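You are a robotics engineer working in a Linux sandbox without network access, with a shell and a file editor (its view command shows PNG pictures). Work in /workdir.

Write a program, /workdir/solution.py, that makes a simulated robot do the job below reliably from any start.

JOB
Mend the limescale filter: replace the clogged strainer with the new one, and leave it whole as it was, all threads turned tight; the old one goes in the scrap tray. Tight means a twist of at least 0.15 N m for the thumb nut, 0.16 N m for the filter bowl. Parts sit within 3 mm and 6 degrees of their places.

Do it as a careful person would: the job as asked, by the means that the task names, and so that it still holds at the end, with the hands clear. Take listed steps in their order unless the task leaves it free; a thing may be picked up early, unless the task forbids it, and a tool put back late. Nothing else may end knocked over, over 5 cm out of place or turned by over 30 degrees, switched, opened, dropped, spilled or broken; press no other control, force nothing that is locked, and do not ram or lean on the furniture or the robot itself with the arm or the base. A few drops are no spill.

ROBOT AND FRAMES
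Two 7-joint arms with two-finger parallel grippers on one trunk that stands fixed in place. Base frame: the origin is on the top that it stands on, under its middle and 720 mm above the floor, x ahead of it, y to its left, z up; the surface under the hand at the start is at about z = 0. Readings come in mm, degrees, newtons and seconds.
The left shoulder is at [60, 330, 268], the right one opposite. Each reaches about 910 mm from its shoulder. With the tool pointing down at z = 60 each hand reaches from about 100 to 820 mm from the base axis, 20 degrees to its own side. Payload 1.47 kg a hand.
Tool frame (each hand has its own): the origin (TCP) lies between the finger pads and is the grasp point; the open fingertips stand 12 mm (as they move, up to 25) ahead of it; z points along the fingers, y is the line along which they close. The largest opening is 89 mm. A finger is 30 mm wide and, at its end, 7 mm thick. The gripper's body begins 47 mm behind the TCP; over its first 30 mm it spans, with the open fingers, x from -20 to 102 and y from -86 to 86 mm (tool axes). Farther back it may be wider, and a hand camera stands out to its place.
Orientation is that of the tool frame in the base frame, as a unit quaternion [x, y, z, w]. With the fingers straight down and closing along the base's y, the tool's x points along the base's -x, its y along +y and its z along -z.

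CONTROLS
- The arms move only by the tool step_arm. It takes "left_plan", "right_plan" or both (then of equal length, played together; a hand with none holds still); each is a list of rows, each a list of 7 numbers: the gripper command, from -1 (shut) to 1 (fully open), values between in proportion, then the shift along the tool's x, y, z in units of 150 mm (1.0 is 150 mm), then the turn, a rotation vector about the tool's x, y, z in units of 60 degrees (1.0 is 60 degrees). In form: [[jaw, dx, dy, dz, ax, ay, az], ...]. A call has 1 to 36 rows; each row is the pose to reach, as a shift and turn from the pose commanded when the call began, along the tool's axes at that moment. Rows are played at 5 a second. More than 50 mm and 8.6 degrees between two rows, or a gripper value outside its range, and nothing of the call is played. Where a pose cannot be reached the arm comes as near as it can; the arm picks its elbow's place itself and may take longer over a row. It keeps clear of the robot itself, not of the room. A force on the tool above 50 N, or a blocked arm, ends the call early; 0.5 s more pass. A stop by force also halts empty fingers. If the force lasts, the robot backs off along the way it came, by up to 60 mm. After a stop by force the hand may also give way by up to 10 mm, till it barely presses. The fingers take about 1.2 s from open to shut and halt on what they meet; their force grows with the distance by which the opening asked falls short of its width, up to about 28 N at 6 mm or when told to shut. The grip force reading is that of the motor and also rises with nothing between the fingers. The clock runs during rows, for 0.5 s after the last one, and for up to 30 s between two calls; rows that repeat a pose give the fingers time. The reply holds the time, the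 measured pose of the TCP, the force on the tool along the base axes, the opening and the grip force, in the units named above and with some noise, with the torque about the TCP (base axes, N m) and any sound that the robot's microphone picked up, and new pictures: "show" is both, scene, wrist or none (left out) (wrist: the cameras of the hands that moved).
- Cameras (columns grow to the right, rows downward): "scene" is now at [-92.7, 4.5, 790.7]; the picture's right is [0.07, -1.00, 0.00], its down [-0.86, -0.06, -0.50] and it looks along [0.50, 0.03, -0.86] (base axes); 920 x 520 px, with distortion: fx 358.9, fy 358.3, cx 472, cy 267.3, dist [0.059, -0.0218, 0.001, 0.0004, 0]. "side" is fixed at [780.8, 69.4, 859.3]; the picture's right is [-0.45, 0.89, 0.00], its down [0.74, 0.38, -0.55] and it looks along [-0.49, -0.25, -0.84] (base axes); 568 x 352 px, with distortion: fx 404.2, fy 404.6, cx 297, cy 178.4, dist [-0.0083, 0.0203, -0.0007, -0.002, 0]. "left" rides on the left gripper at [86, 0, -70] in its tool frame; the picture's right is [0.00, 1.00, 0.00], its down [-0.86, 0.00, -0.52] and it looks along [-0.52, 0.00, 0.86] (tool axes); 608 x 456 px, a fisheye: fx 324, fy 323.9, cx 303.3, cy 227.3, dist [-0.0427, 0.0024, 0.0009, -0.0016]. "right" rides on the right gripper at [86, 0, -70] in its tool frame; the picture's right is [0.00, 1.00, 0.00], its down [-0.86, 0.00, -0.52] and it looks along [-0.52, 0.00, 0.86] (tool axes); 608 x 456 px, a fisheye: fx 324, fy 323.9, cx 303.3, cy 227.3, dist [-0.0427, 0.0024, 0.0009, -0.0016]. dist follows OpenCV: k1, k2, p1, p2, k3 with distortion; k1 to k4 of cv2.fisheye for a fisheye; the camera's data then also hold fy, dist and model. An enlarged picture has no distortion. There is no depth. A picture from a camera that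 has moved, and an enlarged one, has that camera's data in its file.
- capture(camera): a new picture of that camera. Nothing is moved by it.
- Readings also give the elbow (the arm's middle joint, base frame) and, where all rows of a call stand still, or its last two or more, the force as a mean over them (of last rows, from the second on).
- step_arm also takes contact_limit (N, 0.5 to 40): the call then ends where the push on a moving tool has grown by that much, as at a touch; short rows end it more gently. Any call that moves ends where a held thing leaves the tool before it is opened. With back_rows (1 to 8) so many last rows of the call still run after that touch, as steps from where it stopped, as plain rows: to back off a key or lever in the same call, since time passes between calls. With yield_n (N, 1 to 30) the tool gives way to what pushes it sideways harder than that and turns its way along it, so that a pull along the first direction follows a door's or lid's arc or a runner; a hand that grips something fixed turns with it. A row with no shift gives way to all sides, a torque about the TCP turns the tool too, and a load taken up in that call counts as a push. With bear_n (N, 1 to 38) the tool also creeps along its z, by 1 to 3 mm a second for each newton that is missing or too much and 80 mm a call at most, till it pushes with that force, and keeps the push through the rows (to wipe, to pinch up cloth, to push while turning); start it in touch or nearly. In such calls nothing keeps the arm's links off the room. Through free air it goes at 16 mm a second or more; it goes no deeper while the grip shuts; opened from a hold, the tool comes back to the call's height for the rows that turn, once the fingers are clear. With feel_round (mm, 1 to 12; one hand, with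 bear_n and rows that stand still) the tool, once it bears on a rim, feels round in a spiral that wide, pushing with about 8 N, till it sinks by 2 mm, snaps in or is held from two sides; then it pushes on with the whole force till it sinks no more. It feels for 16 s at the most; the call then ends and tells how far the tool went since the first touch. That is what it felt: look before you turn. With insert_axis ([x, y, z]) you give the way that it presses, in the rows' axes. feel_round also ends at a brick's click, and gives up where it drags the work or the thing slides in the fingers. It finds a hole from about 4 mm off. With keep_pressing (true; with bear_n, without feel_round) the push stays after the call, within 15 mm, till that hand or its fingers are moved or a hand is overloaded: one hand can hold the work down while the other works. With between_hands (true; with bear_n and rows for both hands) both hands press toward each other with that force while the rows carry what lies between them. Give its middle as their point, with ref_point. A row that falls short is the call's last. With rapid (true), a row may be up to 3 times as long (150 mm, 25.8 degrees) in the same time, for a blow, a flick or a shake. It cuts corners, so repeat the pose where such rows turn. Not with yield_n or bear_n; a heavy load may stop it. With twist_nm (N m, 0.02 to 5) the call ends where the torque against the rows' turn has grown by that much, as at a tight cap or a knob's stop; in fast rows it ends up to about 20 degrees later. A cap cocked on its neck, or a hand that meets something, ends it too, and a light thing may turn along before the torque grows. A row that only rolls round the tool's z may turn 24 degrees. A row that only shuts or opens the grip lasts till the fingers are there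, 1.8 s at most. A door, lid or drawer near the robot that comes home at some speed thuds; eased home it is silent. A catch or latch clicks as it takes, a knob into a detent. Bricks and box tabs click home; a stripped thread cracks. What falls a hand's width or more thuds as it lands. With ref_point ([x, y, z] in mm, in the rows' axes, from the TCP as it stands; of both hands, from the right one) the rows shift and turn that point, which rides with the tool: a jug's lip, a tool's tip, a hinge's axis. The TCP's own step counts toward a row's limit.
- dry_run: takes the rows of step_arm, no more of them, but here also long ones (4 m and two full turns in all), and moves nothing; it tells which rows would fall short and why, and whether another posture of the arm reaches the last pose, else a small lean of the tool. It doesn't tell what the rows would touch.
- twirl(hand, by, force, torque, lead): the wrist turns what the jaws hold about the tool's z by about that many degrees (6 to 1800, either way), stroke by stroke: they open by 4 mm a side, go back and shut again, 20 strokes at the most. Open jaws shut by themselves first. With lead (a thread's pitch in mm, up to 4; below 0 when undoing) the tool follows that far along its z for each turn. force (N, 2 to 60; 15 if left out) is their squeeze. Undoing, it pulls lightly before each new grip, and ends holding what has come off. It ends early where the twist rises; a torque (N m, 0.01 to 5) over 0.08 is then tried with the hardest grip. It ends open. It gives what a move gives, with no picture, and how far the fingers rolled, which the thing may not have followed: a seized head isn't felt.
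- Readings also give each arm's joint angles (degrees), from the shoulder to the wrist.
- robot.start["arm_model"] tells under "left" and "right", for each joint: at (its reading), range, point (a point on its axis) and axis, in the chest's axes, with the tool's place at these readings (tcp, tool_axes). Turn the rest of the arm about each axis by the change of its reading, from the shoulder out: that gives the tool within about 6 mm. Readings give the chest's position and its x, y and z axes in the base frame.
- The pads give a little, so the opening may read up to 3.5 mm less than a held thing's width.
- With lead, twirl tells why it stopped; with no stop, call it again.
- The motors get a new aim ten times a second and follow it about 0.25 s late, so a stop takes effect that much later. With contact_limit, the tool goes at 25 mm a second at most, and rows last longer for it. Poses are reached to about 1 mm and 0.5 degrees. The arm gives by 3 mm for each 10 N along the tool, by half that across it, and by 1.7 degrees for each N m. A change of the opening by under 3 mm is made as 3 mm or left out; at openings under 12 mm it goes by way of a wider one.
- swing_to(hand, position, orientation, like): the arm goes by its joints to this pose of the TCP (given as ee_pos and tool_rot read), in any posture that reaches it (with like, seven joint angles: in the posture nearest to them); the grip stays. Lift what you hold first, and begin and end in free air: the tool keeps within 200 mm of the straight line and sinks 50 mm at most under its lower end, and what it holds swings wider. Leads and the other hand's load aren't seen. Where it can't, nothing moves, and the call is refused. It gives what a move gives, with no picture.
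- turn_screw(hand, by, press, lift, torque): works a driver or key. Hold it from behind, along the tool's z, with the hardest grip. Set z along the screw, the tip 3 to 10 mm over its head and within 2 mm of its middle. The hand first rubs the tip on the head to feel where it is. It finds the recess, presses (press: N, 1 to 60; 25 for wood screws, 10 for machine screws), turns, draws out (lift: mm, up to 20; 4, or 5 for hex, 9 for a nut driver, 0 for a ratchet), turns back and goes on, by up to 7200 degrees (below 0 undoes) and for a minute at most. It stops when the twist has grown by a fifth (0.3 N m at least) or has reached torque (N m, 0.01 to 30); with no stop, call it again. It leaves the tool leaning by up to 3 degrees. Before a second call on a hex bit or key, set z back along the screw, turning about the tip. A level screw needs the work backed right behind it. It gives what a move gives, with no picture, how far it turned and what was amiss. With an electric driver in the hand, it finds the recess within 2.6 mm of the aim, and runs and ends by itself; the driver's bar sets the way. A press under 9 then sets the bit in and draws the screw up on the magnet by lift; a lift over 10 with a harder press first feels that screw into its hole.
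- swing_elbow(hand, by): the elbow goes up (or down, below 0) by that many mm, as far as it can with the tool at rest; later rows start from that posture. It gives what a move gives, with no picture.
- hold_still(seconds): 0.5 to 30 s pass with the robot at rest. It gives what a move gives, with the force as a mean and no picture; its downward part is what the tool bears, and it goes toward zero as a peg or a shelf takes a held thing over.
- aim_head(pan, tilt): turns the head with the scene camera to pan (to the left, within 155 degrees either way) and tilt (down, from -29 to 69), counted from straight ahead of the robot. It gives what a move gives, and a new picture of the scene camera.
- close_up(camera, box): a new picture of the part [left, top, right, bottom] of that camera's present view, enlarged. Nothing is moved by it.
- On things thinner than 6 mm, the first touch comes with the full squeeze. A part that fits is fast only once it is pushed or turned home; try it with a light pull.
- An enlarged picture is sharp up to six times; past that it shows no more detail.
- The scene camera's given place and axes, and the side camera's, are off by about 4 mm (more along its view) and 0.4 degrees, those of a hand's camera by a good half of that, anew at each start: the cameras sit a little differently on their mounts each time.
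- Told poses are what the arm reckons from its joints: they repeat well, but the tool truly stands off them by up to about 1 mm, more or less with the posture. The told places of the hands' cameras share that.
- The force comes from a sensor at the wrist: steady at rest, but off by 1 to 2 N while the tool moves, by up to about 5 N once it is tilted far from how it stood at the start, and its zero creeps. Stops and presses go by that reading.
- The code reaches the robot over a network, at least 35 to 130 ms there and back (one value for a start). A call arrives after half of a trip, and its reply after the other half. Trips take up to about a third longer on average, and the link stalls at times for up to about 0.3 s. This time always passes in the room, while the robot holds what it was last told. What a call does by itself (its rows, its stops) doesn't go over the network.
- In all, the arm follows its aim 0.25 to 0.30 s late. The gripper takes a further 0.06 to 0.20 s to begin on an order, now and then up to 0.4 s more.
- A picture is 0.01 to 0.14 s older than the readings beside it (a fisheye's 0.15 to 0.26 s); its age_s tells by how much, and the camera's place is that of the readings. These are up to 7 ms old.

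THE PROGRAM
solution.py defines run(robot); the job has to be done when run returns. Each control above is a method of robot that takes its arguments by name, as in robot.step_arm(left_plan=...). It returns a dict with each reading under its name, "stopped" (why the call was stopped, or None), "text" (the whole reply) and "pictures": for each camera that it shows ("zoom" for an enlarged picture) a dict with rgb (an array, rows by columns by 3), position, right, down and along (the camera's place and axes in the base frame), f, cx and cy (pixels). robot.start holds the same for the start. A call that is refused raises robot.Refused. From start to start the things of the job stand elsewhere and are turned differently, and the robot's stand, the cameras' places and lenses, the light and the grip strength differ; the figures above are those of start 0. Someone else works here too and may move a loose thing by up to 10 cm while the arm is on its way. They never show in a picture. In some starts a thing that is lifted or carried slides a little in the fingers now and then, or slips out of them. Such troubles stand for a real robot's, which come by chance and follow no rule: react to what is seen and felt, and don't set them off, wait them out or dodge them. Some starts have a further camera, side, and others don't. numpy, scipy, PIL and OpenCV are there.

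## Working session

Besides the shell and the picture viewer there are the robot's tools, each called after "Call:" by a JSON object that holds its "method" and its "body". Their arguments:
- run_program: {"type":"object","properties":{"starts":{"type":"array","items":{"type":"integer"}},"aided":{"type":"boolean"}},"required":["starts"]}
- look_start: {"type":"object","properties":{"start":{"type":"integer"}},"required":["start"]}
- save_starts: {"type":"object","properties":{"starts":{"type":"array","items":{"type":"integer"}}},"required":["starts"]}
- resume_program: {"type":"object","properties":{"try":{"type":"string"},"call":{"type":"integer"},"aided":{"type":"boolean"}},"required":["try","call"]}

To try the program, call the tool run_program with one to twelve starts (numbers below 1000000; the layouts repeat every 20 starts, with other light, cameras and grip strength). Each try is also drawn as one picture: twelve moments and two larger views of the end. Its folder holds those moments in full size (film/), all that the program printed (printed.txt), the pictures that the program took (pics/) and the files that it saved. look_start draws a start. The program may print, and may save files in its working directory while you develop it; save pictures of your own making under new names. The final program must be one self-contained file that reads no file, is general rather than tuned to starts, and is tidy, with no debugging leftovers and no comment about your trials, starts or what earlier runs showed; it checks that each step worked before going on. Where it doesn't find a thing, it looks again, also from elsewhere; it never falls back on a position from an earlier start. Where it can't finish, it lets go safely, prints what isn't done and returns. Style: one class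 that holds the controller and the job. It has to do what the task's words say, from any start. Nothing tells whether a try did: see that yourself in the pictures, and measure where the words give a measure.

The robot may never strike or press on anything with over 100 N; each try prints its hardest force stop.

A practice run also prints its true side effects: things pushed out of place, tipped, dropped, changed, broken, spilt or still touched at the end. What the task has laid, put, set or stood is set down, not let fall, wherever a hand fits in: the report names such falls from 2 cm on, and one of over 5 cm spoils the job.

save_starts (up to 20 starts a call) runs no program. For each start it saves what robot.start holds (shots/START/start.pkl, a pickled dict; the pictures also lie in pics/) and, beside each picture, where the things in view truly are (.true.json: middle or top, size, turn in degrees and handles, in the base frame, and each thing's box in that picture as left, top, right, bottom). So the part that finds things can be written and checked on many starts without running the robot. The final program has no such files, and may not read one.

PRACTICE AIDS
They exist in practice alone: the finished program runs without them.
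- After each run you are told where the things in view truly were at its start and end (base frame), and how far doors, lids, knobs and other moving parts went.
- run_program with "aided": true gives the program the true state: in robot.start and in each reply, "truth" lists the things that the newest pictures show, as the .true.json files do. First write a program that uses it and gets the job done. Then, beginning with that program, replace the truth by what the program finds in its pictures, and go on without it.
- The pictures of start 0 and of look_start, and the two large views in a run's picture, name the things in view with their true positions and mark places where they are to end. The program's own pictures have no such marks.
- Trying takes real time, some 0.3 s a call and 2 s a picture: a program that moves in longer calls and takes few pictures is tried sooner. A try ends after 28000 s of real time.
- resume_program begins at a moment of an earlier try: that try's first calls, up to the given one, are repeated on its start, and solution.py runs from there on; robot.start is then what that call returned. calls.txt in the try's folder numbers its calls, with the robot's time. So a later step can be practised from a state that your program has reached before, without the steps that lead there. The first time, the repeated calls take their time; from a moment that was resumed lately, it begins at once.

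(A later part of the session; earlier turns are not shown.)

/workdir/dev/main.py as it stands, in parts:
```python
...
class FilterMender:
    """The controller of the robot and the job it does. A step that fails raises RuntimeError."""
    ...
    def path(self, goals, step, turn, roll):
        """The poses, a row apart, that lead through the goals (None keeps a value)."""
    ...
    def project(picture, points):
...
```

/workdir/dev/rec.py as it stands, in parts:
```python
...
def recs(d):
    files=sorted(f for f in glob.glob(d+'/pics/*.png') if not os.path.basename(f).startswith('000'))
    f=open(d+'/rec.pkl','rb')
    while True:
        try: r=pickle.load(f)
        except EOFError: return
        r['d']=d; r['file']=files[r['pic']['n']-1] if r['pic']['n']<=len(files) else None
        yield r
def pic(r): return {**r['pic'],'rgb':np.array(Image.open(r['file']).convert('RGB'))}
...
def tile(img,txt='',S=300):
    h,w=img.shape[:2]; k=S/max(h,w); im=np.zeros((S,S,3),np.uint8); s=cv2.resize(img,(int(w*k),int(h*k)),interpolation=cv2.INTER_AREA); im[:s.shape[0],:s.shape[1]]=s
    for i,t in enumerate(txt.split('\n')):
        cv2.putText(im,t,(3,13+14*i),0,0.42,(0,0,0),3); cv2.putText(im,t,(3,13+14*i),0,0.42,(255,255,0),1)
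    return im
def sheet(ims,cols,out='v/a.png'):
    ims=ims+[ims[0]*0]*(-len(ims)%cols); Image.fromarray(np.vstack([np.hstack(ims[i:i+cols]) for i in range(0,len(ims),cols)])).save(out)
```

```bash
cd /workdir && sed -n 520,1100p dev/main.py
```

```text
    def loose_parts(self, but):
        return [part for part in self.parts if part.place is not None and part is not but]

    def free_spot(self, part):
        """The nearest place to the filter with room for the part and for the hand round it."""
        tall = part is self.bowl
        span = self.apart(self.cells, self.shoulder(self.hand))
        keep_off = [(self.axis, 175 if tall else 130), (self.state['chest position'], 190),
                    (self.scrap, 160 if tall else 120), (self.spares, 160 if tall else 115)]
        keep_off += [(self.shoulder(self.idle_hand()), 270)]
        keep_off += [(spot, 60) for spot in self.tried_spots]
        keep_off += [(other.place, 150 if tall or other is self.bowl else 80)
                     for other in self.loose_parts(part)]
        room = np.min([self.apart(self.cells, point) - distance for point, distance in keep_off]
                      + [self.margin - 80, span - REACH[0] - 30, REACH[1] - 30 - span], axis=0)
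        merit = 20 * np.minimum(room, 0) - self.apart(self.cells, self.axis)
        self.tried_spots.append(self.cells[np.unravel_index(merit.argmax(), merit.shape)])
        return self.tried_spots[-1].copy()

    def crowding(self, pose, part):
        """By how much the things about the hand, open round the part, leave it too little room."""
        jaw = part.radius + 7
        boxes = (((-15, 15), (jaw, jaw + 8), (22, 22)), ((-15, 15), (jaw, jaw + 22), (-10, -10)),
                 ((-15, 15), (jaw, 86), (-40, -40)), ((-20, 20), (0, 86), (-47, -77)),
                 ((20, 102), (0, 45), (-47, -77)), ((-50, 115), (0, 50), (-90, -200)),
                 ((-65, 65), (0, 65), (-220, -320)))
        hull = np.concatenate([np.stack(np.meshgrid(*(np.linspace(*span, 4) for span in box)), -1)
                               .reshape(-1, 3) for box in boxes])
        hull = pose[:3] + np.r_[hull, hull * [1, -1, 1]] @ self.attitude(*pose[3:]).T
        things = [(other.place, other.girth, other.height) for other in self.loose_parts(part)]
        if self.apart(pose, self.axis) > 30:
            things += [(self.axis, 65, 23), (self.axis, 33, 34), (self.axis, 23, ROD_TOP)]
        things += [(tray, 70, height) for tray, height in ((self.scrap, 26), (self.spares, 16))
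                   if self.apart(pose, tray) > 60]
        things += [(self.state['chest position'], 40, 200), (self.shoulder(self.hand), 70, 300),
                   (self.shoulder(self.idle_hand()), 100, 600)]
        room = [np.maximum(self.apart(hull, middle) - radius, hull[:, 2] - height)
                for middle, radius, height in things]
        cell = np.rint((hull[:, :2] - self.cells[0, 0, :2]) / CELL).astype(int)
        margin = self.margin[tuple(np.clip(cell, 0, len(self.margin) - 1).T)]
        return np.maximum(20 - np.min([*room, margin + hull[:, 2] / 2.2], axis=1), 0).sum()

    def likeness_to_failures(self, pose):
        return sum(np.exp(-(self.apart(pose, failed) / 40) ** 2 - ((pose[4] - failed[4]) / 20) ** 2
                          - 4 * np.sin(np.radians(pose[3] - failed[3])) ** 2)
                   for failed in self.failed_poses)

    def pose_at(self, point, offset, part, leans=(0,), rolls=range(-135, 136, 15)):
        """The best hand pose in reach that brings a point of the tool's frame to this point."""
        options = []
        for lean in leans:
            for roll in rolls:
                yaw = self.bearing(point) + roll
                axes = self.attitude(yaw, lean)
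                pose = np.array([*(point - axes @ offset), yaw, lean])
                span = self.apart(pose[:3] - 200 * axes[:, 2], self.shoulder(self.hand))
                change = abs(roll - self.roll(self.aim))
                cost = (20 * max(REACH[0] - span, span - REACH[1], 0) + 4 * abs(lean)
                        + 10 * self.crowding(pose, part) + 200 * self.likeness_to_failures(pose)
                        + 30 * (change > 10) + 0.15 * change + 0.05 * abs(roll))
                options.append((cost, pose))
        for _, pose in sorted(options, key=lambda option: option[0])[:30]:
            if self.reaches(*self.route(pose)):
                return pose
        raise RuntimeError(f'the place for the {part.name} is out of reach')

    # ------------------------------------------------------------------ finding things

    def stand_over(self, place, z=TRAVEL_Z):
        self.travel(self.pose_at(np.array([*place[:2], z]), np.zeros(3), self.new), rest=2)

    def outlooks(self, place):
        """Wide pictures of the surroundings of a place: first from here, then from elsewhere."""
        yield self.wide_view()
        shoulder = self.shoulder(self.hand)
        for side, roll in ((0, -70), (0, 110), (130, 20), (-130, 20), (260, -110), (-260, 70)):
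            spot = place + self.attitude(self.bearing(place))[:, 1] * side - shoulder
            span = np.linalg.norm(spot[:2])
            spot = shoulder + spot * np.clip(span, REACH[0] + 60, REACH[1] - 80) / span
            self.travel([*spot[:2], 340 if side else 270, self.bearing(spot) + roll, 0], rest=2)
            yield self.wide_view()

    def relocate(self, look, place, name):
        """Find the filter or a tray anew, round the place where it last was."""
        for picture in self.outlooks(place):
            score, found = self.locate(picture, look, place, 200)[0]
            if score > 0.12:
                return found
        raise RuntimeError(f'the {name} is not in sight')

    def find_scrap_tray(self):
        self.stand_over(self.scrap)
        self.scrap = self.relocate(SCRAP_LOOK, self.scrap, 'scrap tray')
        return self.scrap

    def calibrate(self):
        """Find the filter's axis and how the hand camera truly sits, from views of the knob."""
        top = self.bowl.seat + self.bowl.height
        self.mount, self.scale = np.zeros(6), 1.0
        self.stand_over(self.axis, 230)
        self.axis = self.relocate(FILTER_LOOK, self.axis, 'filter')
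        self.stand_over(self.axis, 230)
        yaws = np.linspace(self.roll_limit(-1), self.roll_limit(1), 11)[[1, 5, 9, 9, 5, 1]]
        views = []
        for z, yaw in zip([230] * 3 + [165] * 3, yaws):
            if z < 200 and not views:
                break
            self.go([None, None, z, yaw], step=20, rest=3)
            picture = self.close_view(self.axis + [0, 0, top], 38)
            knob = self.fit_part(picture, self.bowl, self.axis + [0, 0, top], (14, 14, 0), size=0.1)
            if knob:
                views.append((picture, self.tool_axes(), knob))
        if len(views) < 5:
            raise RuntimeError('the knob of the filter bowl is not in sight')

        def errors(guess):
            misses = [(self.project(self.remount(picture, axes, guess), [*guess[6:], top])
                       - self.project(picture, knob.point))
                      * np.linalg.norm(knob.point - picture['position']) / picture['f'] / 0.15
                      for picture, axes, knob in views]
            return np.concatenate([*misses, guess[:3] / 3, guess[3:6] / 0.25])

        result = least_squares(errors, [*self.mount, *self.axis[:2]], loss='soft_l1', f_scale=2)
        if np.abs(result.fun).max() > 6:
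            raise RuntimeError('the views of the knob disagree')
        self.mount, self.axis = result.x[:6], np.append(result.x[6:], 0)
        self.scale = np.mean([knob.size * (1 - self.mount[2] / (picture['position'][2] - top))
                              for picture, _, knob in views])

    def sight_axis(self):
        """Measure the filter's axis from above it, following the filter if it has been moved."""
        outline = np.concatenate([
            self.ring(32.7, 24.8, 130, 30), self.ring(31.5, 26, 130, 30),
            self.ring(25.5, 26, 70, 14), self.ring(24.9, 34, 100, 20),
            self.flanks(5, 88, 107), self.flanks(4, 110, 118, 4),
            self.ring(4, ROD_TOP - 1, 100, 10), self.ring(3, ROD_TOP, count=20)])
        for _ in range(3):
            picture = self.close_view(self.axis + [0, 0, 78], 58)
            head = self.fit(picture, outline, self.axis, (12, 12, 0))
            if head.match > 0.35:
                self.axis = head.point
                return picture
            self.axis = self.relocate(HEAD_LOOK, self.axis, 'filter head')
            self.stand_over(self.axis, self.safe_height())
        raise RuntimeError('the filter head is not in sight')

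    def find_in_filter(self, part):
        """Look into the filter; the middle of the part's top if it is there, else None."""
        home = part.seat + part.height
        self.stand_over(self.axis)
        if part is self.bowl:
            top = self.axis + [0, 0, home + 4]
            found = self.fit_part(self.close_view(top, 38), part, top, (10, 10, 8))
            if found and self.apart(found.point, self.axis) > 2:
                self.axis = found.point * [1, 1, 0]
            return found and self.axis + [0, 0, found.point[2]]
        picture = self.sight_axis()
        eye = picture['position']
        for rise in (0, 6) if part.pitch else (0, 12, (ROD_TOP - part.seat) / 2):
            found = self.fit_part(picture, part, self.axis + [0, 0, home + rise],
                                  (2, 1.5, rise + 4), tilt=(min(rise, 10),) * 2)
            if found:
                slope = (found.point[2] - eye[2]) / self.apart(eye, found.point)
                z = eye[2] + slope * self.apart(eye, self.axis)
                if z > home - 4:
                    return self.axis + [0, 0, z]
        return None

    def search(self, part):
        """Find a part that has gone astray, stand it up if need be, and come to rest above it."""
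        last = (self.axis if part.place is None else part.place) * [1, 1, 0]
        for picture in self.outlooks(last):
            top = self.spot_standing(picture, part, last)
            if top is not None:
                part.place = top - [0, 0, part.height]
            elif lying := self.spot_lying(picture, part, last):
                self.stand_up(part, *lying)
            else:
                continue
            top = self.hover(part)
            if top is not None:
                return top
        raise RuntimeError(f'the {part.name} is not in sight')

    def spot_standing(self, picture, part, near):
        """The middle of the part's top, if the wide picture shows it standing."""
        for score, place in self.locate(picture, part.look, near, 440):
            if score > 0.03 and self.apart(place, self.axis) > 30:
                top = place + [0, 0, part.height + 3]
                close = self.close_view(top, 50)
                found = self.fit_part(close, part, top, (20, 20, 4))
                if found and self.has_colour(close, part, found.point):
                    return found.point
        return None

    def spot_lying(self, picture, part, near):
        """The part's middle and the yaw its top faces, if the wide picture shows it toppled."""
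        score, place = self.locate(picture, part.side_look, near, 440)[0]
        if score < 0.2:
            return None
        middle, eye = place + [0, 0, part.girth], picture['position']
        close = self.close_view(middle, part.height / 2 + 30)
        fits = []
        for yaw in range(0, 360, 30):
            frame = Rotation.align_vectors([self.attitude(yaw)[:, 0], eye - middle],
                                           [[0, 0, 1], [1, 0, 0]], [np.inf, 1])[0].as_matrix()
            fits.append(self.fit(close, part.profile, middle, (8, 12, 18), (18, 10), frame=frame))
        found = max(fits, key=lambda fit: fit.match)
        if found.match < 0.3:
            return None
        ends = found.point + np.outer([0.5, -0.5], found.up) * part.height - eye
        top, foot = eye + ends * (part.girth - eye[2]) / ends[:, 2:]
        return (top + foot) / 2, np.degrees(np.arctan2(top[1] - foot[1], top[0] - foot[0]))

    def hover(self, part):
        """Go above the place of a loose part; the middle of its top if it is there, else None."""
        top = part.place + [0, 0, part.height]
        self.opening = 2 * part.radius + 14
        self.travel(self.grasp_pose(part, top) + [0, 0, 50, 0, 0], rest=2)
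        found = self.fit_part(self.close_view(top, 42), part, top, (14, 14, 7))
        if not found:
            return None
        part.place = found.point - [0, 0, part.height]
        return found.point

    def sight_held(self):
        """Measure how the held part sits in the fingers."""
        part, origin, axes = self.held, self.read('ee_pos'), self.tool_axes()
        top = origin + axes @ part.offset
        frame = axes @ FLIP @ Rotation.from_euler('y', part.tilt, degrees=True).as_matrix()
        picture = self.close_view(top, 36)
        fits = [self.fit_part(picture, part, top, (span, 1.5, span), tilt=(0, 2.5 * span),
                              frame=frame) for span in (2, 10)]
        if not any(fits):
            raise RuntimeError(f'the {part.name} is not seen in the fingers')
        found = max(filter(None, fits), key=lambda fit: fit.match)
        part.offset = (found.point - origin) @ axes * [1, 0, 1]
        part.tilt += found.tilt[1]

    # ------------------------------------------------------------------ handling parts

    def grasp_pose(self, part, top):
        """The hand pose for gripping the part whose top is there; leaning only if it has to."""
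        pads = np.array([0, 0, self.fingertip(2 * part.radius)])
        leans = (0,) if part.place is None else (0, 12, -12, 24, -24)
        pose = self.pose_at(top - [0, 0, part.depth], pads, part, leans)
        lowest = top[2] - part.height + 1.5 + 15 * abs(np.sin(np.radians(pose[4])))
        pose[2] += max(0, lowest - (top[2] - part.depth))
        if part.place is None:
            pose[2] = max(pose[2], LOWEST_ON_ROD)
        return pose

    def grasp(self, part, top, pose):
        """Lower the open fingers round the part and shut them."""
        self.opening = 2 * part.radius + 14
        if np.abs(pose - self.aim)[3:].max() > 20:
            self.travel(pose + [0, 0, 50, 0, 0], rest=0)
        if self.go([*pose[:2], None, *pose[3:]], pose, step=5, contact_limit=5):
            if self.aim[2] > pose[2] + part.depth - 4:
                raise RuntimeError(f'the fingers met something beside the {part.name}')
            self.to_height(self.aim[2] + 1.2)
        self.shut_on(part)
        part.offset = (top - self.aim[:3]) @ self.attitude(*self.aim[3:])
        part.tilt = self.aim[4]

    def shut_on(self, part):
        self.set_jaws(0)
        if not self.grips(part):
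            raise RuntimeError(f'the fingers missed the {part.name}')
        self.held = part

    def release(self):
        part, self.held = self.held, None
        self.set_jaws(2 * part.radius + 12)
        self.trim()

    def regrip(self, part, way):
        """Take a new hold of a threaded part, with the wrist rolled back for turning that way."""
        self.release()
        top = self.aim[2] - part.offset[2]
        part.offset = np.array([0, 0, self.fingertip(2 * part.radius) - part.depth])
        z = top + part.offset[2]
        self.go([*self.axis[:2], z + 2, None, 0], [None, None, None, self.roll_limit(-way)],
                [None, None, z], rest=1)
        self.shut_on(part)

    def screw(self, part, by, **options):
        """Roll the wrist (counter-clockwise from above undoes), following the thread."""
        return self.go([None, None, self.aim[2] + part.pitch * by / 360, self.aim[3] + by],
                       **options)

    def comes_off(self):
        """Pull lightly on the held part."""
        z = self.aim[2]
        if not self.to_height(z + 4, step=1.5, contact_limit=4):
            return True
        self.aim[2] = z
        return False

    def unscrew(self, part):
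        """Undo the held part until it comes off. Once it is loose, a jam is eased, not forced."""
        for stroke in range(2 * part.turns + 5):
            if self.comes_off():
                return
            if stroke:
                self.regrip(part, 1)
            loose = self.foot() > part.seat + 3
            if self.screw(part, self.roll_limit(1) - self.aim[3], twist_nm=0.4 if loose else 1.0):
                self.screw(part, -20, roll=7, twist_nm=0.2)
        raise RuntimeError(f'the {part.name} does not come off its thread')

    def take(self, part):
        """Get the part into the hand, out of the filter or from where it lies, and lift it."""
        top = self.find_in_filter(part) if part.place is None else self.hover(part)
        if top is None:
            top = self.search(part)
        pose = self.grasp_pose(part, top)
        threaded = part.pitch and part.place is None
        if threaded:
            pose[3] = self.roll_limit(-1)
        self.grasp(part, top, pose)
        if threaded:
            self.unscrew(part)
        if not self.lift(ROD_TOP + 10 if part.place is None else part.place[2] + 30):
            raise RuntimeError(f'the {part.name} is caught on something')
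        part.place = None
        self.sight_held()

    def foot(self):
        return self.aim[2] - self.held.offset[2] - self.held.height

    def lift(self, foot):
        """Raise the held part's foot to this height; go back down if anything holds it."""
        z = self.aim[2]
        caught = self.to_height(z + foot - self.foot(), step=5, rest=1, contact_limit=8)
        if caught:
            self.to_height(z, step=5, contact_limit=12)
        return not caught

    def set_down(self, place):
        """Stand the held part on the place, lowering it until it touches."""
        part = self.held
        for _ in range(3):
            pose = self.pose_at(place + [0, 0, part.height], part.offset, part, (part.tilt,))
            if np.abs(pose - self.aim)[[0, 1, 3, 4]].max() < 5:
                break
            self.travel(pose + [0, 0, 35, 0, 0])
            self.sight_held()
        self.go(pose + [0, 0, 8, 0, 0], step=10)
        if not self.to_height(pose[2] - 8, step=2, contact_limit=3):
            raise RuntimeError(f'nothing bears the {part.name} here')
        if self.aim[2] > pose[2] + 6:
            raise RuntimeError(f'something lies under the {part.name}')
        part.place = place
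        self.release()
        self.to_height(self.aim[2] + 30, step=15)

    def stand_up(self, part, middle, yaw):
        """Take a toppled part by its top (a small one by either end) and stand it on the table."""
        lean = -24
        yaws = np.array([yaw] if part is self.bowl else [yaw, yaw + 180])
        rolls = np.clip((yaws - self.bearing(middle) + 180) % 360 - 180, -170, 170)
        offset = [-11 - part.height / 2, 0, -11] @ self.attitude(0, lean)
        pose = self.pose_at(middle, offset, part, (lean,), rolls)
        self.opening = 2 * part.radius + 14
        self.travel(pose + [0, 0, 55, 0, 0], rest=2)
        frame = Rotation.from_euler('ZYZ', [pose[3], 90, 180], degrees=True).as_matrix()
        top = middle + frame[:, 2] * part.height / 2
        face = self.fit_part(self.close_view(top, 42), part, top, (7, 12, 9), tilt=(15, 10),
                             frame=frame)
        if not face:
            raise RuntimeError(f'the {part.name} does not lie where it seemed to')
        self.grasp(part, face.point, pose + [*(face.point - top), 0, 0])
        part.tilt += 90
        self.to_height(self.aim[2] + 50, step=5, rest=1)
        self.sight_held()
        self.set_down(self.free_spot(part))

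    def check_hold(self, most_tilt):
        """A part must sit straight in the fingers, and a threaded one in their middle."""
        self.sight_held()
        part = self.held
        if abs(part.tilt) > most_tilt or part.pitch and abs(part.offset[0]) > 2.5:
            raise RuntimeError(f'the {part.name} sits askew in the fingers')

    def lower_onto_filter(self, foot):
        """Thread the held part over the rod and lower it until its foot is at this height.

        Where it catches on a step of the rod, it is tried a little to one side after another.
        """
        part = self.held
        self.stand_over(self.axis, self.safe_height())
        self.sight_axis()
        self.check_hold(2.0)
        middle = (self.axis - self.attitude(self.aim[3]) @ part.offset)[:2]
        self.go(middle, [None, None, self.aim[2] - self.foot() + ROD_TOP + 8], step=15, rest=2)
        for count in range(10):
            end = max(self.aim[2] - self.foot() + foot - 3, LOWEST_ON_ROD)
            self.to_height(end, step=5, contact_limit=4)
            if self.foot() > foot + 1.5 and self.aim[2] > LOWEST_ON_ROD + 1.5:
                self.sight_held()
            if self.foot() < foot + 2.5 or self.aim[2] < LOWEST_ON_ROD + 1.5:
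                return
            nudge = (1 + count / 10) * self.attitude(self.aim[3] + 180 + 137.5 * count)[:2, 0]
            self.go([None, None, self.aim[2] + 3], middle + nudge, rest=1)
        raise RuntimeError(f'the {part.name} does not go down over the rod')

    def tighten(self, part):
        """Screw the part, which rests on its thread, down until it is tight.

        Where it resists before it has made its turns, it has to do so in several grips running.
        """
        self.check_hold(3.5)
        to_go, firm = 360.0 * part.turns, 0
        for _ in range(2 * part.turns + 4):
            start = self.aim[3]
            by = self.roll_limit(-1) - start
            if to_go > 360 * part.turns - 200:
                stopped = self.screw(part, by, roll=16, bear_n=4, twist_nm=0.3)
            else:
                stopped = self.screw(part, by, roll=23.5 if to_go + by > 100 else 7, twist_nm=0.2)
            to_go -= start - self.aim[3]
            firm = firm + 1 if stopped and self.is_tight() else 0
            if firm > (0 if to_go < 30 else 2):
                return
            self.regrip(part, -1)
        raise RuntimeError(f'the {part.name} does not get tight')

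    def is_tight(self):
        """Turn on in small steps until the twist is well over the one asked for."""
        twists = []
        for _ in range(6):
            self.go([None, None, None, self.aim[3] - 3])
            twists.append(self.read('moment')[2])
            if sum(twist > 0.24 for twist in twists) > 1 or twists[-1] > 0.34:
                return True
        return sorted(twists)[-2] > 0.19

    def recover(self):
        """After a setback: set aside what is held, if it comes free, and draw the hand back."""
        part = self.held
        if self.aim[2] < TRAVEL_Z - 20 and self.apart(self.aim, self.axis) > 15:
            self.failed_poses.append(self.aim.copy())
        if part and not self.grips(part):
            part.place = None
            self.release()
        elif part and (self.foot() > ROD_TOP or self.lift(ROD_TOP + 10)):
            self.set_down(self.free_spot(part))
        elif part:
            self.release()
        elif self.opening == 0:
            self.set_jaws(min(self.read('finger_gap') + 14, 89))
        self.to_height(max(self.aim[2], TRAVEL_Z), step=20)

    # ------------------------------------------------------------------ the job

    def lay_aside(self, part):
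        self.take(part)
        self.set_down(self.free_spot(part))

    def discard(self, part):
        self.take(part)
        self.set_down(self.find_scrap_tray() + [0, 0, TRAY_FLOOR])
        if self.apart(part.place, self.find_scrap_tray()) > 25:
            raise RuntimeError(f'the {part.name} is not in the scrap tray')

    def is_seated(self, part):
        top = self.find_in_filter(part)
        return top is not None and top[2] - part.seat - part.height < (2.5 if part.pitch else 5)

    def refit(self, part):
        if part.place is None and not part.pitch and self.is_seated(part):
            return
        self.take(part)
        self.lower_onto_filter(part.seat + part.pitch * part.turns)
        if part.pitch:
            self.tighten(part)
        self.release()
        self.to_height(TRAVEL_Z, step=25)
        if not self.is_seated(part):
            raise RuntimeError(f'the {part.name} is not in its seat')

    def attempt(self, step, *arguments):
        for remaining in reversed(range(TRIES)):
            try:
                if remaining < TRIES - 1:
                    self.recover()
                return step(*arguments)
            except (RuntimeError, self.robot.Refused) as trouble:
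                if not remaining:
                    raise
                print(f'Trying again: {trouble}')

    def mend(self):
        above = [self.bowl, self.nut, self.softener, self.carbon, self.spacer]
        steps = [(f'take off the {part.name}', self.lay_aside, part) for part in above]
        steps += [('put the clogged strainer in the scrap tray', self.discard, self.old)]
        steps += [(f'fit the {part.name}', self.refit, part) for part in [self.new, *above[::-1]]]
        try:
            self.survey()
            self.attempt(self.calibrate)
            while steps:
                self.attempt(*steps[0][1:])
                del steps[0]
            print('The filter is mended.')
        except (RuntimeError, self.robot.Refused) as trouble:
            print(f'Stopped: {trouble}. Not done: {"; ".join(step[0] for step in steps)}.')
        self.withdraw()

    def withdraw(self):
        try:
            if self.held or self.opening == 0:
                self.recover()
            self.to_height(max(self.aim[2], 300))
        except (RuntimeError, self.robot.Refused) as trouble:
            print(f'The hand could not be drawn clear: {trouble}')


def run(robot):
    FilterMender(robot).mend()
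```

```bash
cd /workdir && cat dev/hooks.py dev/drop.py dev/mk.sh /tmp/ed.py dev/res23b.py dev/show.py /tmp/v1.py; ls runs | tail -30
```

```text
import sys, pickle, time, traceback
class Dev(FilterMender):
    def __init__(s, robot):
        s.f = open('log.txt', 'w'); s.rec = open('rec.pkl', 'wb'); s.n = 0; s.npic = 0; s.tr = {}; s.seen = {}; s.inhand = None
        super().__init__(robot)
    def log(s, *a):
        s.f.write(' '.join(np.array2string(np.asarray(x, float), precision=1, suppress_small=True, max_line_width=999, separator=',').replace(' ', '') if isinstance(x, (np.ndarray, list, tuple)) else '%.2f' % x if isinstance(x, float) else str(x) for x in a) + '\n'); s.f.flush()
    def who(s):
        f = sys._getframe(2); names = []
        while f and f.f_code.co_name not in ('attempt', 'mend'):
            if f.f_code.co_name not in ('call', 'play', 'go', 'to_height', 'stand_over', '<listcomp>', '<genexpr>') and f.f_code.co_name not in names: names.append(f.f_code.co_name)
            f = f.f_back
        return '<'.join(names[:2])
    def call(s, control, **k):
        r = super().call(control, **k); s.n += 1
        for p in r['pictures'].values(): s.npic += 1; p['n'] = s.npic
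        if s.hand + '_ee_pos' in r:
            extra = [l for l in r['text'].split('\n') if not l.startswith(('left', 'right', 'chest', 'head', 'time', 'stopped'))]
            s.log(s.n, 'M', s.who(), 't%.0f' % r['time'], s.measured_pose(), 'F', s.read('contact_force'), 'Mz', float(s.read('moment')[2]), 'g', s.read('finger_gap'), 'el', s.read('elbow').round(), (r['stopped'] or '').replace('stopped in row', 'STOP')[:90], *extra)
        for t in [t for t in r.get('truth', ()) if 'yaw' in t]:
            n = t['name']; s.tr[n] = t; v = np.array([*(t.get('centre') or t['top']), t['yaw'], t.get('tilt', 0)])
            if s.held and s.held.name == n and s.grips(s.held):
                o = np.r_[(v[:3] - s.read('ee_pos')) @ s.tool_axes(), v[4] - abs(s.measured_pose()[4])]
                if s.inhand is None or s.inhand[0] != n or np.abs(o - s.inhand[1]).max() > 2.2:
                    s.log(s.n, 'H' if s.inhand is None or s.inhand[0] != n else 'SLIDE', n, o); s.inhand = (n, o)
                s.seen[n] = v
            elif n not in s.seen or np.abs(v - s.seen[n])[[0, 1, 2, 4] + [3] * (n == 'filter head')].max() > 2.5:
                if n in s.seen: s.log(s.n, 'MOVED', n, s.seen[n], v)
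                s.seen[n] = v
        if not s.held: s.inhand = None
        return r
    def reaches(s, *goals):
        r = s.robot.dry_run(**s.plan(s.path(goals, 100, 40, 40))); s.n += 1; ok = 'fall short' not in r['text']
        if not ok: s.log(s.n, 'SHORT', s.who(), s.path(goals, 100, 40, 40)[-1], r['text'].split('(', 1)[-1][:90])
        return ok
    def keep(s, kind, picture, **k):
        pickle.dump(dict(kind=kind, call=s.n, pic={a: b for a, b in picture.items() if a not in ('rgb', 'gaps', 'colours')}, truth=dict(s.tr), scale=s.scale, tcp=s.read('ee_pos'), R=s.tool_axes(), axis=s.axis, bare=s.bare[::7].astype(np.float32), **k), s.rec); s.rec.flush()
    def fit(s, picture, outline, origin, shift, **k):
        t = time.process_time(); r = super().fit(picture, outline, origin, shift, **k)
        part = next((p for p in s.parts if p.outline is outline), None); n = part.name if part else 'filter head'; e = ''
        if n in s.tr: e = r.point - s.tr[n]['centre'] - [0, 0, part.height / 2 if part else -60]
        s.log(s.n, 'FIT', s.who(), n, 'match', float(r.match), r.point, 'tilt', r.tilt, 'err', e, 'cpu', time.process_time() - t)
        s.keep('fit', picture, name=n, who=s.who(), outline=outline, origin=origin, shift=shift, k=k, result=vars(r)); return r
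    def fit_part(s, picture, part, *a, **k):
        r = super().fit_part(picture, part, *a, **k)
        if not r: s.log(s.n, 'REJECT', part.name)
        return r
    def locate(s, picture, look, middle, half, *a):
        r = super().locate(picture, look, middle, half, *a)
        s.log(s.n, 'LOC', s.who(), look[0][0], *[x for sc, p in r[:2] for x in (float(sc), p)])
        s.keep('locate', picture, look=look, middle=middle, half=half, result=r); return r
    def attempt(s, step, *a):
        def run_step(*a):
            s.log(s.n, 'STEP', step.__name__, *[p.name for p in a], 't%.0f' % s.state['time'])
            try: return step(*a)
            except Exception as e: s.log(s.n, 'TROUBLE', repr(e)); raise
        r = super().attempt(run_step, *a)
        if step.__name__ == 'calibrate': s.log(s.n, 'CAL', s.hand, s.mount, float(s.scale * 100), s.axis)
        return r
def run(robot):
    d = Dev(robot)
    try: d.mend()
    except Exception: d.log('CRASH', traceback.format_exc()); raise
    d.log('END', 't%.0f' % d.state['time'], *[x for n, t in d.tr.items() for x in (n.split()[0][:3] + n.split()[1][:2], [*(t.get('centre') or t['top']), t['yaw'], t.get('tilt', 0)])])

class Drop(Dev):
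    P = 0.3; BOWL = True; ERR = 1.0; MOST = 6
    def play(s, poses, options):
        if not hasattr(s, 'rng'): s.rng = np.random.default_rng(int(s.robot.start['pictures']['scene']['rgb'].sum())); s.drops = 0; s.dropped = []
        s.cut = None
        if s.held and not options and len(poses) > 6 and s.who().startswith('travel') and (s.BOWL or s.held is not s.bowl) and s.rng.random() < s.P and s.drops < s.MOST and s.dropped.count(s.held.name) < 2:
            s.cut = s.rng.integers(0, len(poses) - 1); s.drops += 1; s.dropped.append(s.held.name); s.log(s.n, 'TROUBLE', 'DROP', s.held.name, poses[s.cut])
        try: return super().play(poses, options)
        finally: s.cut = None
    cut = None
    def plan(s, poses):
        p = super().plan(poses)
        if s.cut is not None:
            for row in list(p.values())[0][s.cut:]: row[0] = (2 * s.held.radius + 10) / 44.5 - 1
        return p
    def check_hold(s, most):
        super().check_hold(most)
        if most == 2.0:
            a = s.rng.random() * 6.28; s.axis = s.axis + s.ERR * np.array([np.cos(a), np.sin(a), 0]) * (not s.held.pitch)
Dev = Drop
#!/bin/bash
cd /workdir && cat dev/main.py dev/hooks.py > solution.py && python -c "import ast;ast.parse(open('solution.py').read())" && awk 'length>100{print FILENAME": "FNR" too long"}' dev/main.py
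import re
class Ed:
    def __init__(s,p='/workdir/dev/main.py'): s.p=p; s.t=open(p).read()
    def rep(s,a,b,n=1):
        assert s.t.count(a)==n,(s.t.count(a),a); s.t=s.t.replace(a,b)
    def fn(s,name,new):
        m=re.search(r'(    @staticmethod\n)?    def %s\(.*?(?=\n    (def |@staticmethod|# ---)|\n\ndef run)'%name,s.t,re.S); assert m,name
        s.t=s.t[:m.start()]+(new.strip('\n')+'\n' if new.strip() else '')+s.t[m.end()+(not new.strip()):]
    def save(s): open(s.p,'w').write(s.t)

def run(robot):
    d = Dev(robot); d.use('right'); d.wide_view(); d.margin = np.full(d.cells.shape[:2], 300.); d.scrap = np.array([483,-275,0.]); d.spares = np.array([167,43,0.])
    d.mount = np.array([1,-1,1.9,0,0,0.]); d.scale = .9934; d.new.place = None; d.axis = np.array([372.7,-112.7,0.])
    def say(w):
        t = d.tr; print(w, d.measured_pose().round(1), d.read('contact_force'), d.read('moment')[2], 'bowl', t['filter bowl']['centre'][2], t['filter bowl']['yaw'], 'head', t['filter head']['yaw'])
    d.set_jaws(50); d.go([], rest=5)
    np.set_printoptions(suppress=True)
    for k in range(5):
        top = d.find_in_filter(d.bowl); pose = d.grasp_pose(d.bowl, top); pose[3] = d.roll_limit(-1) + 100; d.grasp(d.bowl, top, pose); say('gripped')
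        if k % 2 == 0:
            for by in (-10, -20, -60, 60, 60, 60):
                st = d.screw(d.bowl, by, twist_nm=0.35); say('turn %d %s' % (by, bool(st)))
        else:
            z = d.aim[2]; st = d.to_height(z + 10, step=2, contact_limit=13); say('pull %s' % bool(st))
        print(d.lift(125)); d.release(); d.go([], rest=5)
import sys,glob,re
sys.path.insert(0,'dev'); from sum import short
d=glob.glob('runs/%s*start%s'%(sys.argv[1],sys.argv[2]))[0]; a,b=int(sys.argv[3]),int(sys.argv[4]); pat=sys.argv[5] if len(sys.argv)>5 else ''
for l in open(d+'/log.txt'):
    w=l.split(' ')
    if w[0].isdigit() and a<=int(w[0])<=b and re.search(pat,l): print(short(l))
import sys; sys.path.insert(0,'dev')
from rec import *
d=sys.argv[1]; calls=[int(c) for c in sys.argv[2:]]; seen=set(); ims=[]
for r in recs(d):
    if r['call'] in calls and r['call'] not in seen:
        seen.add(r['call']); ims.append(tile(pic(r)['rgb'],str(r['call']),450))
sheet(ims,min(3,len(ims)))
017_start6
017_start7
017_start8
018_start100
018_start101
018_start102
018_start103
018_start105
018_start106
018_start107
018_start109
018_start12
018_start19
018_start4
018_start8
019_start110
019_start111
019_start113
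019_start114
019_start115
019_start117
020_start23
021_start23
022_start23
023_start103
024_start103
025_start110
025_start113
025_start115
025_start117
```

```bash
cd /workdir && cat dev/rec.py dev/sum.py; for s in 110 113 115 117; do echo == $s; grep -v ' M ' runs/025_start$s/log.txt | grep -E 'TROUBLE|MOVED|LOC|REJECT|STEP' | tail -14 | cut -c1-220; done
```

```text
import pickle,glob,os,sys,numpy as np,cv2
from types import SimpleNamespace as NS
sys.path.insert(0,'/workdir/dev')
import main
from main import *
from PIL import Image
np.set_printoptions(precision=2,suppress=True,linewidth=200)
def recs(d):
    files=sorted(f for f in glob.glob(d+'/pics/*.png') if not os.path.basename(f).startswith('000'))
    f=open(d+'/rec.pkl','rb')
    while True:
        try: r=pickle.load(f)
        except EOFError: return
        r['d']=d; r['file']=files[r['pic']['n']-1] if r['pic']['n']<=len(files) else None
        yield r
def pic(r): return {**r['pic'],'rgb':np.array(Image.open(r['file']).convert('RGB'))}
def mender(r):
    m=FilterMender(NS(start={'chest position':[0,0,268]})); m.scale=r['scale']; m.bare=r['bare']; m.axis=r['axis']; return m
def tile(img,txt='',S=300):
    h,w=img.shape[:2]; k=S/max(h,w); im=np.zeros((S,S,3),np.uint8); s=cv2.resize(img,(int(w*k),int(h*k)),interpolation=cv2.INTER_AREA); im[:s.shape[0],:s.shape[1]]=s
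    for i,t in enumerate(txt.split('\n')):
        cv2.putText(im,t,(3,13+14*i),0,0.42,(0,0,0),3); cv2.putText(im,t,(3,13+14*i),0,0.42,(255,255,0),1)
    return im
def sheet(ims,cols,out='v/a.png'):
    ims=ims+[ims[0]*0]*(-len(ims)%cols); Image.fromarray(np.vstack([np.hstack(ims[i:i+cols]) for i in range(0,len(ims),cols)])).save(out)
import sys,re,glob,os
def short(l):
    l=re.sub(r' el \[[^\]]*\]','',l.rstrip()); l=re.sub(r' cpu [\d.]+','',l); l=re.sub(r'STOP (\d+) \((left|right) hand\): (.{0,26}).*',r'STOP \3',l); l=l.replace('fit_part<','')
    return l[:150]
if __name__=='__main__':
  for d in sorted(glob.glob('runs/%s*'%sys.argv[1]),key=lambda d:int(d.split('start')[1].split('_')[0])):
    if not os.path.exists(d+'/log.txt'): continue
    L=open(d+'/log.txt').read().split('\n'); print('==',d)
    tw={};step=''
    for l in L:
        w=l.split(' ')
        if len(w)<2: continue
        if w[0] in('END','CRASH'): w=['']+w
        if w[1]=='STEP': step=' '.join(w[2:5])
        if w[1] in('TROUBLE','SLIDE','MOVED','CRASH','CAL'): print('  ',short(l),'|',step[:16])
        if w[1]=='SHORT': tw.setdefault('      SHORT '+step[:14],[]).append(w[0])
        if 'is_tight' in l: tw.setdefault(step,[]).append(l.split(' Mz ')[1].split()[0])
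        if w[1]=='END':
            print('  ',*[k[6:]+':'+','.join(v) for k,v in tw.items()])
            D=dict(zip(w[3::2],w[4::2]))
            try:
                import numpy as np
                D={k:np.array(eval(v)) for k,v in D.items()}; h=D['filhe']
                print('   END',w[0],w[2],'head',h[[0,1,3]].round(),'z',[float(D[k][2]) for k in('newst','spadi','carca','sofca','thunu','filbo')],'yaw nut/bowl',[round((D[k][3]-h[3]+180)%360-180) for k in('thunu','filbo')],'old',(D['clost'][:3]-D['filsc'][:3]).round())
            except Exception as e: print('  ',l[:200])
== 110
24 STEP lay_aside filter bowl t34
68 STEP lay_aside thumb nut t96
132 TROUBLE DROP thumb nut [344.6,-89.8,190.,166.9,-0.1]
133 MOVED thumb nut [296.,-76.,135.,176.,0.] [343.,-90.,13.,155.,0.]
133 TROUBLE RuntimeError('the thumb nut slipped out of the fingers')
135 STEP lay_aside thumb nut t195
138 REJECT thumb nut
138 REJECT thumb nut
139 LOC spot_standing<search green 0.64 [626.6,179.6,0.] 0.37 [504.6,-36.4,0.]
140 REJECT thumb nut
141 REJECT thumb nut
142 REJECT thumb nut
142 LOC spot_lying<search green 0.74 [248.6,-54.4,0.] 0.68 [308.6,-26.4,0.]
143 TROUBLE TypeError('Dev.fit() takes 5 positional arguments but 6 were given')
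== 113
175 STEP lay_aside spacer disc t273
184 TROUBLE DROP spacer disc [424.7,-95.5,190.,150.9,0.2]
185 TROUBLE RuntimeError('the spacer disc slipped out of the fingers')
187 STEP lay_aside spacer disc t294
191 LOC spot_standing<search yellow 0.52 [416.7,-112.8,0.] 0.12 [206.7,155.2,0.]
199 MOVED spacer disc [216.,144.,135.,-100.,0.] [415.,-112.,4.,39.,180.]
202 TROUBLE DROP spacer disc [415.6,-112.7,89.1,1.4,0.]
203 TROUBLE RuntimeError('the spacer disc slipped out of the fingers')
205 STEP lay_aside spacer disc t322
209 LOC spot_standing<search yellow 0.20 [190.7,105.1,0.] 0.18 [226.7,131.1,0.]
210 REJECT spacer disc
211 REJECT spacer disc
211 LOC spot_lying<search yellow 0.30 [210.7,111.1,0.] 0.20 [238.7,125.1,0.]
212 TROUBLE TypeError('Dev.fit() takes 5 positional arguments but 6 were given')
== 115
263 TROUBLE RuntimeError('the new strainer slipped out of the fingers')
265 STEP refit new strainer t389
268 REJECT new strainer
268 REJECT new strainer
268 REJECT new strainer
271 REJECT new strainer
271 REJECT new strainer
271 REJECT new strainer
272 LOC spot_standing<search white 0.81 [657.,51.5,0.] 0.57 [513.,37.5,0.]
273 REJECT new strainer
274 REJECT new strainer
275 REJECT new strainer
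275 LOC spot_lying<search white 0.88 [393.,-114.5,0.] 0.64 [153.,-22.5,0.]
276 TROUBLE TypeError('Dev.fit() takes 5 positional arguments but 6 were given')
== 117
176 MOVED softener cartridge [405.,-51.,141.,-95.,0.] [364.,90.,21.,-72.,90.]
176 TROUBLE RuntimeError('the softener cartridge slipped out of the fingers')
178 STEP lay_aside softener cartridge t265
181 REJECT softener cartridge
181 REJECT softener cartridge
181 REJECT softener cartridge
182 LOC spot_standing<search blue 0.00 [381.2,72.5,0.] 0.00 [383.2,-15.5,0.]
182 LOC spot_lying<search blue 0.02 [369.2,70.5,0.] 0.00 [373.2,4.5,0.]
184 LOC spot_standing<search blue 0.36 [377.2,86.5,0.] 0.25 [733.2,220.5,0.]
185 REJECT softener cartridge
186 REJECT softener cartridge
187 REJECT softener cartridge
187 LOC spot_lying<search blue 0.75 [363.2,86.5,0.] 0.15 [351.2,114.5,0.]
188 TROUBLE TypeError('Dev.fit() takes 5 positional arguments but 6 were given')
```

```bash
cd /workdir && cat > /tmp/v2.py <<'E'
import sys; sys.path.insert(0,'dev')
from rec import *
ims=[]
for a in sys.argv[1:]:
    d,c=a.split(':')
    for r in recs('runs/'+d):
        if r['call']==int(c):
            p=pic(r); im=p['rgb'].copy()
            if r['kind']=='locate':
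                for sc,pl in r['result']:
                    u=FilterMender.project(p,pl+[0,0,10]).astype(int); cv2.circle(im,tuple(u.tolist()),12,(255,0,255),1)
            ims.append(tile(im,a,608)[:456]); break
sheet(ims,2)
E
python /tmp/v2.py 025_start110:139 025_start113:209 025_start115:272 025_start117:184
```

```text
(no output)
```

View /workdir/v/a.png

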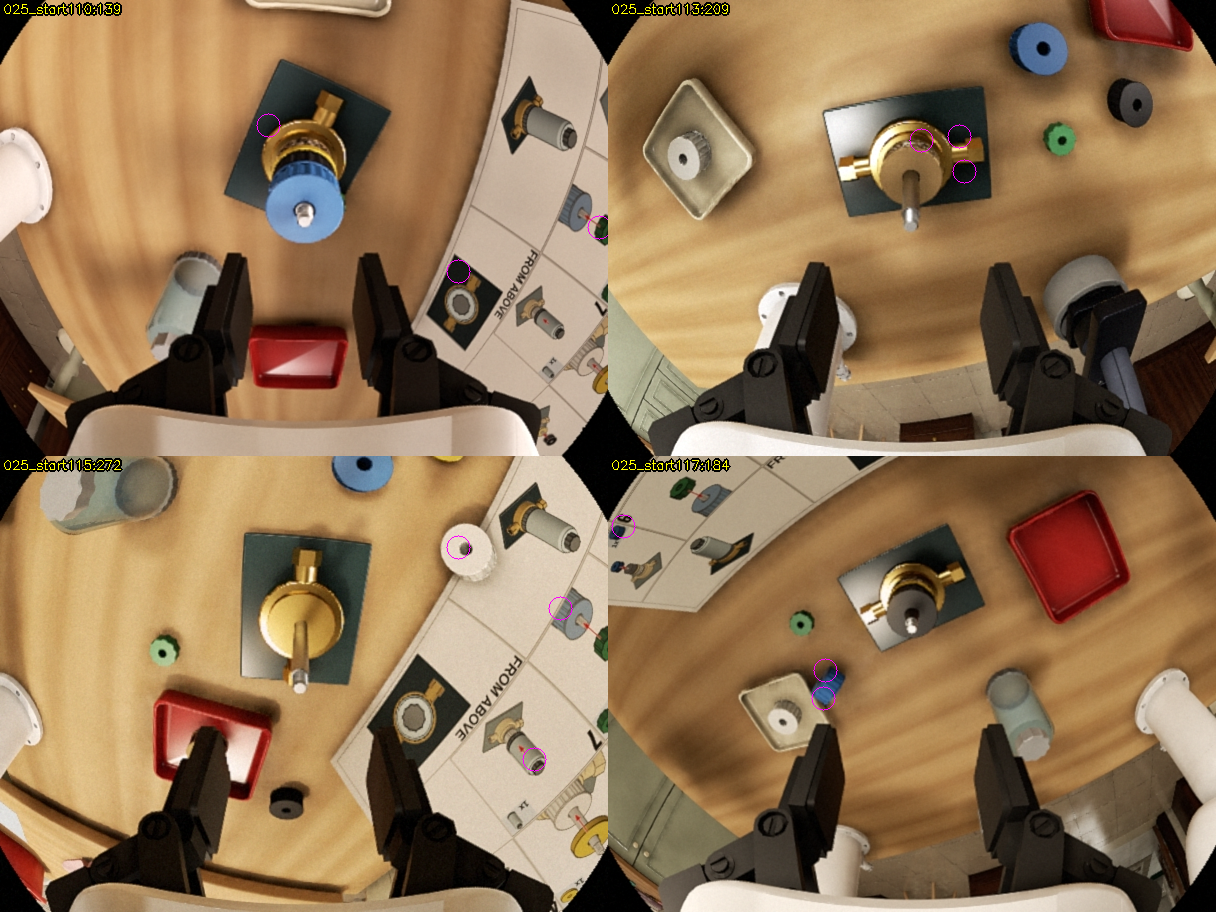

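```bash
cd /workdir && python dev/show.py 025 115 255 276 | cut -c1-200; python /tmp/v1.py runs/025_start115 273 274 275; python dev/show.py 025 115 5 40 'FIT|TROUBLE|CAL|MOVED|LOC'
```

```text
255 M travel<hover t376 [386.,204.1,90.4,133.8,0.] F [0.1,-0.2,0.5] Mz -0.01 g 55.3
256 FIT hover new strainer match 0.96 [376.9,204.4,27.8] tilt [-0.,-0.] err [-0.1,0.4,0.8]
258 M grasp<take t379 [376.9,204.4,41.3,134.3,0.] F [0.1,0.,0.4] Mz -0.02 g 55.3
259 M set_jaws<shut_on t381 [376.9,204.4,41.5,134.3,0.] F [0.,-0.2,0.9] Mz -0.01 g 41.6
260 M lift<take t383 [376.7,204.1,71.2,134.3,0.] F [0.1,0.1,0.4] Mz -0.02 g 41.6
261 FIT sight_held new strainer match 0.88 [377.1,203.7,56.6] tilt [0.,0.1] err [0.1,-0.3,29.6]
261 FIT sight_held new strainer match 0.88 [377.2,203.5,56.3] tilt [-0.,0.5] err [0.2,-0.5,29.3]
262 TROUBLE DROP new strainer [417.1,-70.3,190.,111.,0.]
263 M travel<lower_onto_filter t386 [416.2,-70.3,190.7,111.2,0.2] F [0.1,0.,0.3] Mz -0.01 g 52.7  heard: thud
263 TROUBLE RuntimeError('the new strainer slipped out of the fingers')
264 M set_jaws<release t388 [416.2,-70.2,190.7,110.7,0.2] F [0.,0.1,0.5] Mz -0.01 g 55.6
265 M recover t389 [417.3,-70.3,189.8,111.2,0.2] F [0.,0.2,0.6] Mz -0.01 g 55.6
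265 STEP refit new strainer t389
267 M travel<find_in_filter t390 [417.2,-70.2,189.8,111.2,0.2] F [0.2,0.1,0.5] Mz -0.01 g 55.6
268 FIT sight_axis<find_in_filter filter head match 0.81 [417.2,-70.5,0.] tilt [0.,0.] err [0.2,0.5,0.]
268 FIT find_in_filter new strainer match 0.12 [417.7,-68.2,52.3] tilt [-0.,-0.] err [40.7,-272.2,25.3]
268 REJECT new strainer
268 FIT find_in_filter new strainer match 0.19 [417.7,-70.3,52.5] tilt [-1.,-8.9] err [40.7,-274.3,25.5]
268 REJECT new strainer
268 FIT find_in_filter new strainer match 0.21 [417.7,-69.8,54.] tilt [0.7,-9.9] err [40.7,-273.8,27.]
268 REJECT new strainer
270 M travel<find_in_filter t393 [416.6,-70.7,189.9,111.1,-0.2] F [0.,0.1,0.4] Mz -0.01 g 55.6
271 FIT sight_axis<find_in_filter filter head match 0.78 [417.,-70.5,0.] tilt [-0.,0.] err [-0.,0.5,0.]
271 FIT find_in_filter new strainer match 0.18 [417.1,-68.4,52.1] tilt [-0.,0.] err [40.1,-272.4,25.1]
271 REJECT new strainer
271 FIT find_in_filter new strainer match 0.19 [415.8,-69.2,55.6] tilt [-6.8,-9.7] err [38.8,-273.2,28.6]
271 REJECT new strainer
271 FIT find_in_filter new strainer match 0.19 [415.8,-69.4,55.2] tilt [-6.9,-9.9] err [38.8,-273.4,28.2]
271 REJECT new strainer
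272 LOC spot_standing<search white 0.81 [657.,51.5,0.] 0.57 [513.,37.5,0.]
273 FIT spot_standing new strainer match 0.29 [673.2,52.,28.4] tilt [-0.,0.] err [296.2,-152.,1.4]
273 REJECT new strainer
274 FIT spot_standing new strainer match 0.36 [510.5,37.5,28.2] tilt [0.,0.] err [133.5,-166.5,1.2]
274 REJECT new strainer
275 FIT spot_standing new strainer match 0.20 [790.3,-126.6,21.] tilt [0.,-0.] err [413.3,-330.6,-6.]
275 REJECT new strainer
275 LOC spot_lying<search white 0.88 [393.,-114.5,0.] 0.64 [153.,-22.5,0.]
276 TROUBLE TypeError('Dev.fit() takes 5 positional arguments but 6 were given')
5 LOC survey pale 0.61 [425.,-75.,0.] 0.20 [452.,-93.,0.]
5 LOC survey red 0.95 [377.,-246.,0.] 0.43 [407.,-243.,0.]
5 LOC survey hole 0.91 [386.,204.,0.] 0.13 [356.,201.,0.]
8 LOC relocate<calibrate pale 0.30 [415.,-69.,0.] 0.06 [443.,-57.,0.]
14 FIT calibrate filter bowl match 1.00 [419.9,-68.6,142.3] tilt [0.,-0.] err [2.9,2.4,0.2]
16 FIT calibrate filter bowl match 0.91 [413.8,-69.6,142.3] tilt [-0.,-0.] err [-3.2,1.4,0.2]
18 FIT calibrate filter bowl match 0.97 [417.8,-74.8,142.3] tilt [-0.,0.] err [0.8,-3.8,0.2]
20 FIT calibrate filter bowl match 0.92 [418.9,-75.,142.3] tilt [0.,0.] err [1.9,-4.,0.2]
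22 FIT calibrate filter bowl match 0.89 [413.,-70.2,142.3] tilt [0.,0.] err [-4.,0.8,0.2]
24 FIT calibrate filter bowl match 0.52 [413.5,-82.4,142.3] tilt [-0.,0.] err [-3.5,-11.4,0.2]
24 TROUBLE RuntimeError('the views of the knob disagree')
28 LOC relocate<calibrate pale 0.22 [421.,-71.,0.] 0.07 [405.,-97.,0.]
34 FIT calibrate filter bowl match 0.97 [419.9,-68.4,142.3] tilt [-0.,-0.] err [2.9,2.6,0.2]
36 FIT calibrate filter bowl match 0.88 [413.5,-69.6,142.3] tilt [-0.,0.] err [-3.5,1.4,0.2]
38 FIT calibrate filter bowl match 1.00 [417.7,-74.6,142.3] tilt [0.,-0.] err [0.7,-3.6,0.2]
40 FIT calibrate filter bowl match 0.91 [418.7,-75.,142.3] tilt [-0.,0.] err [1.7,-4.,0.2]
```

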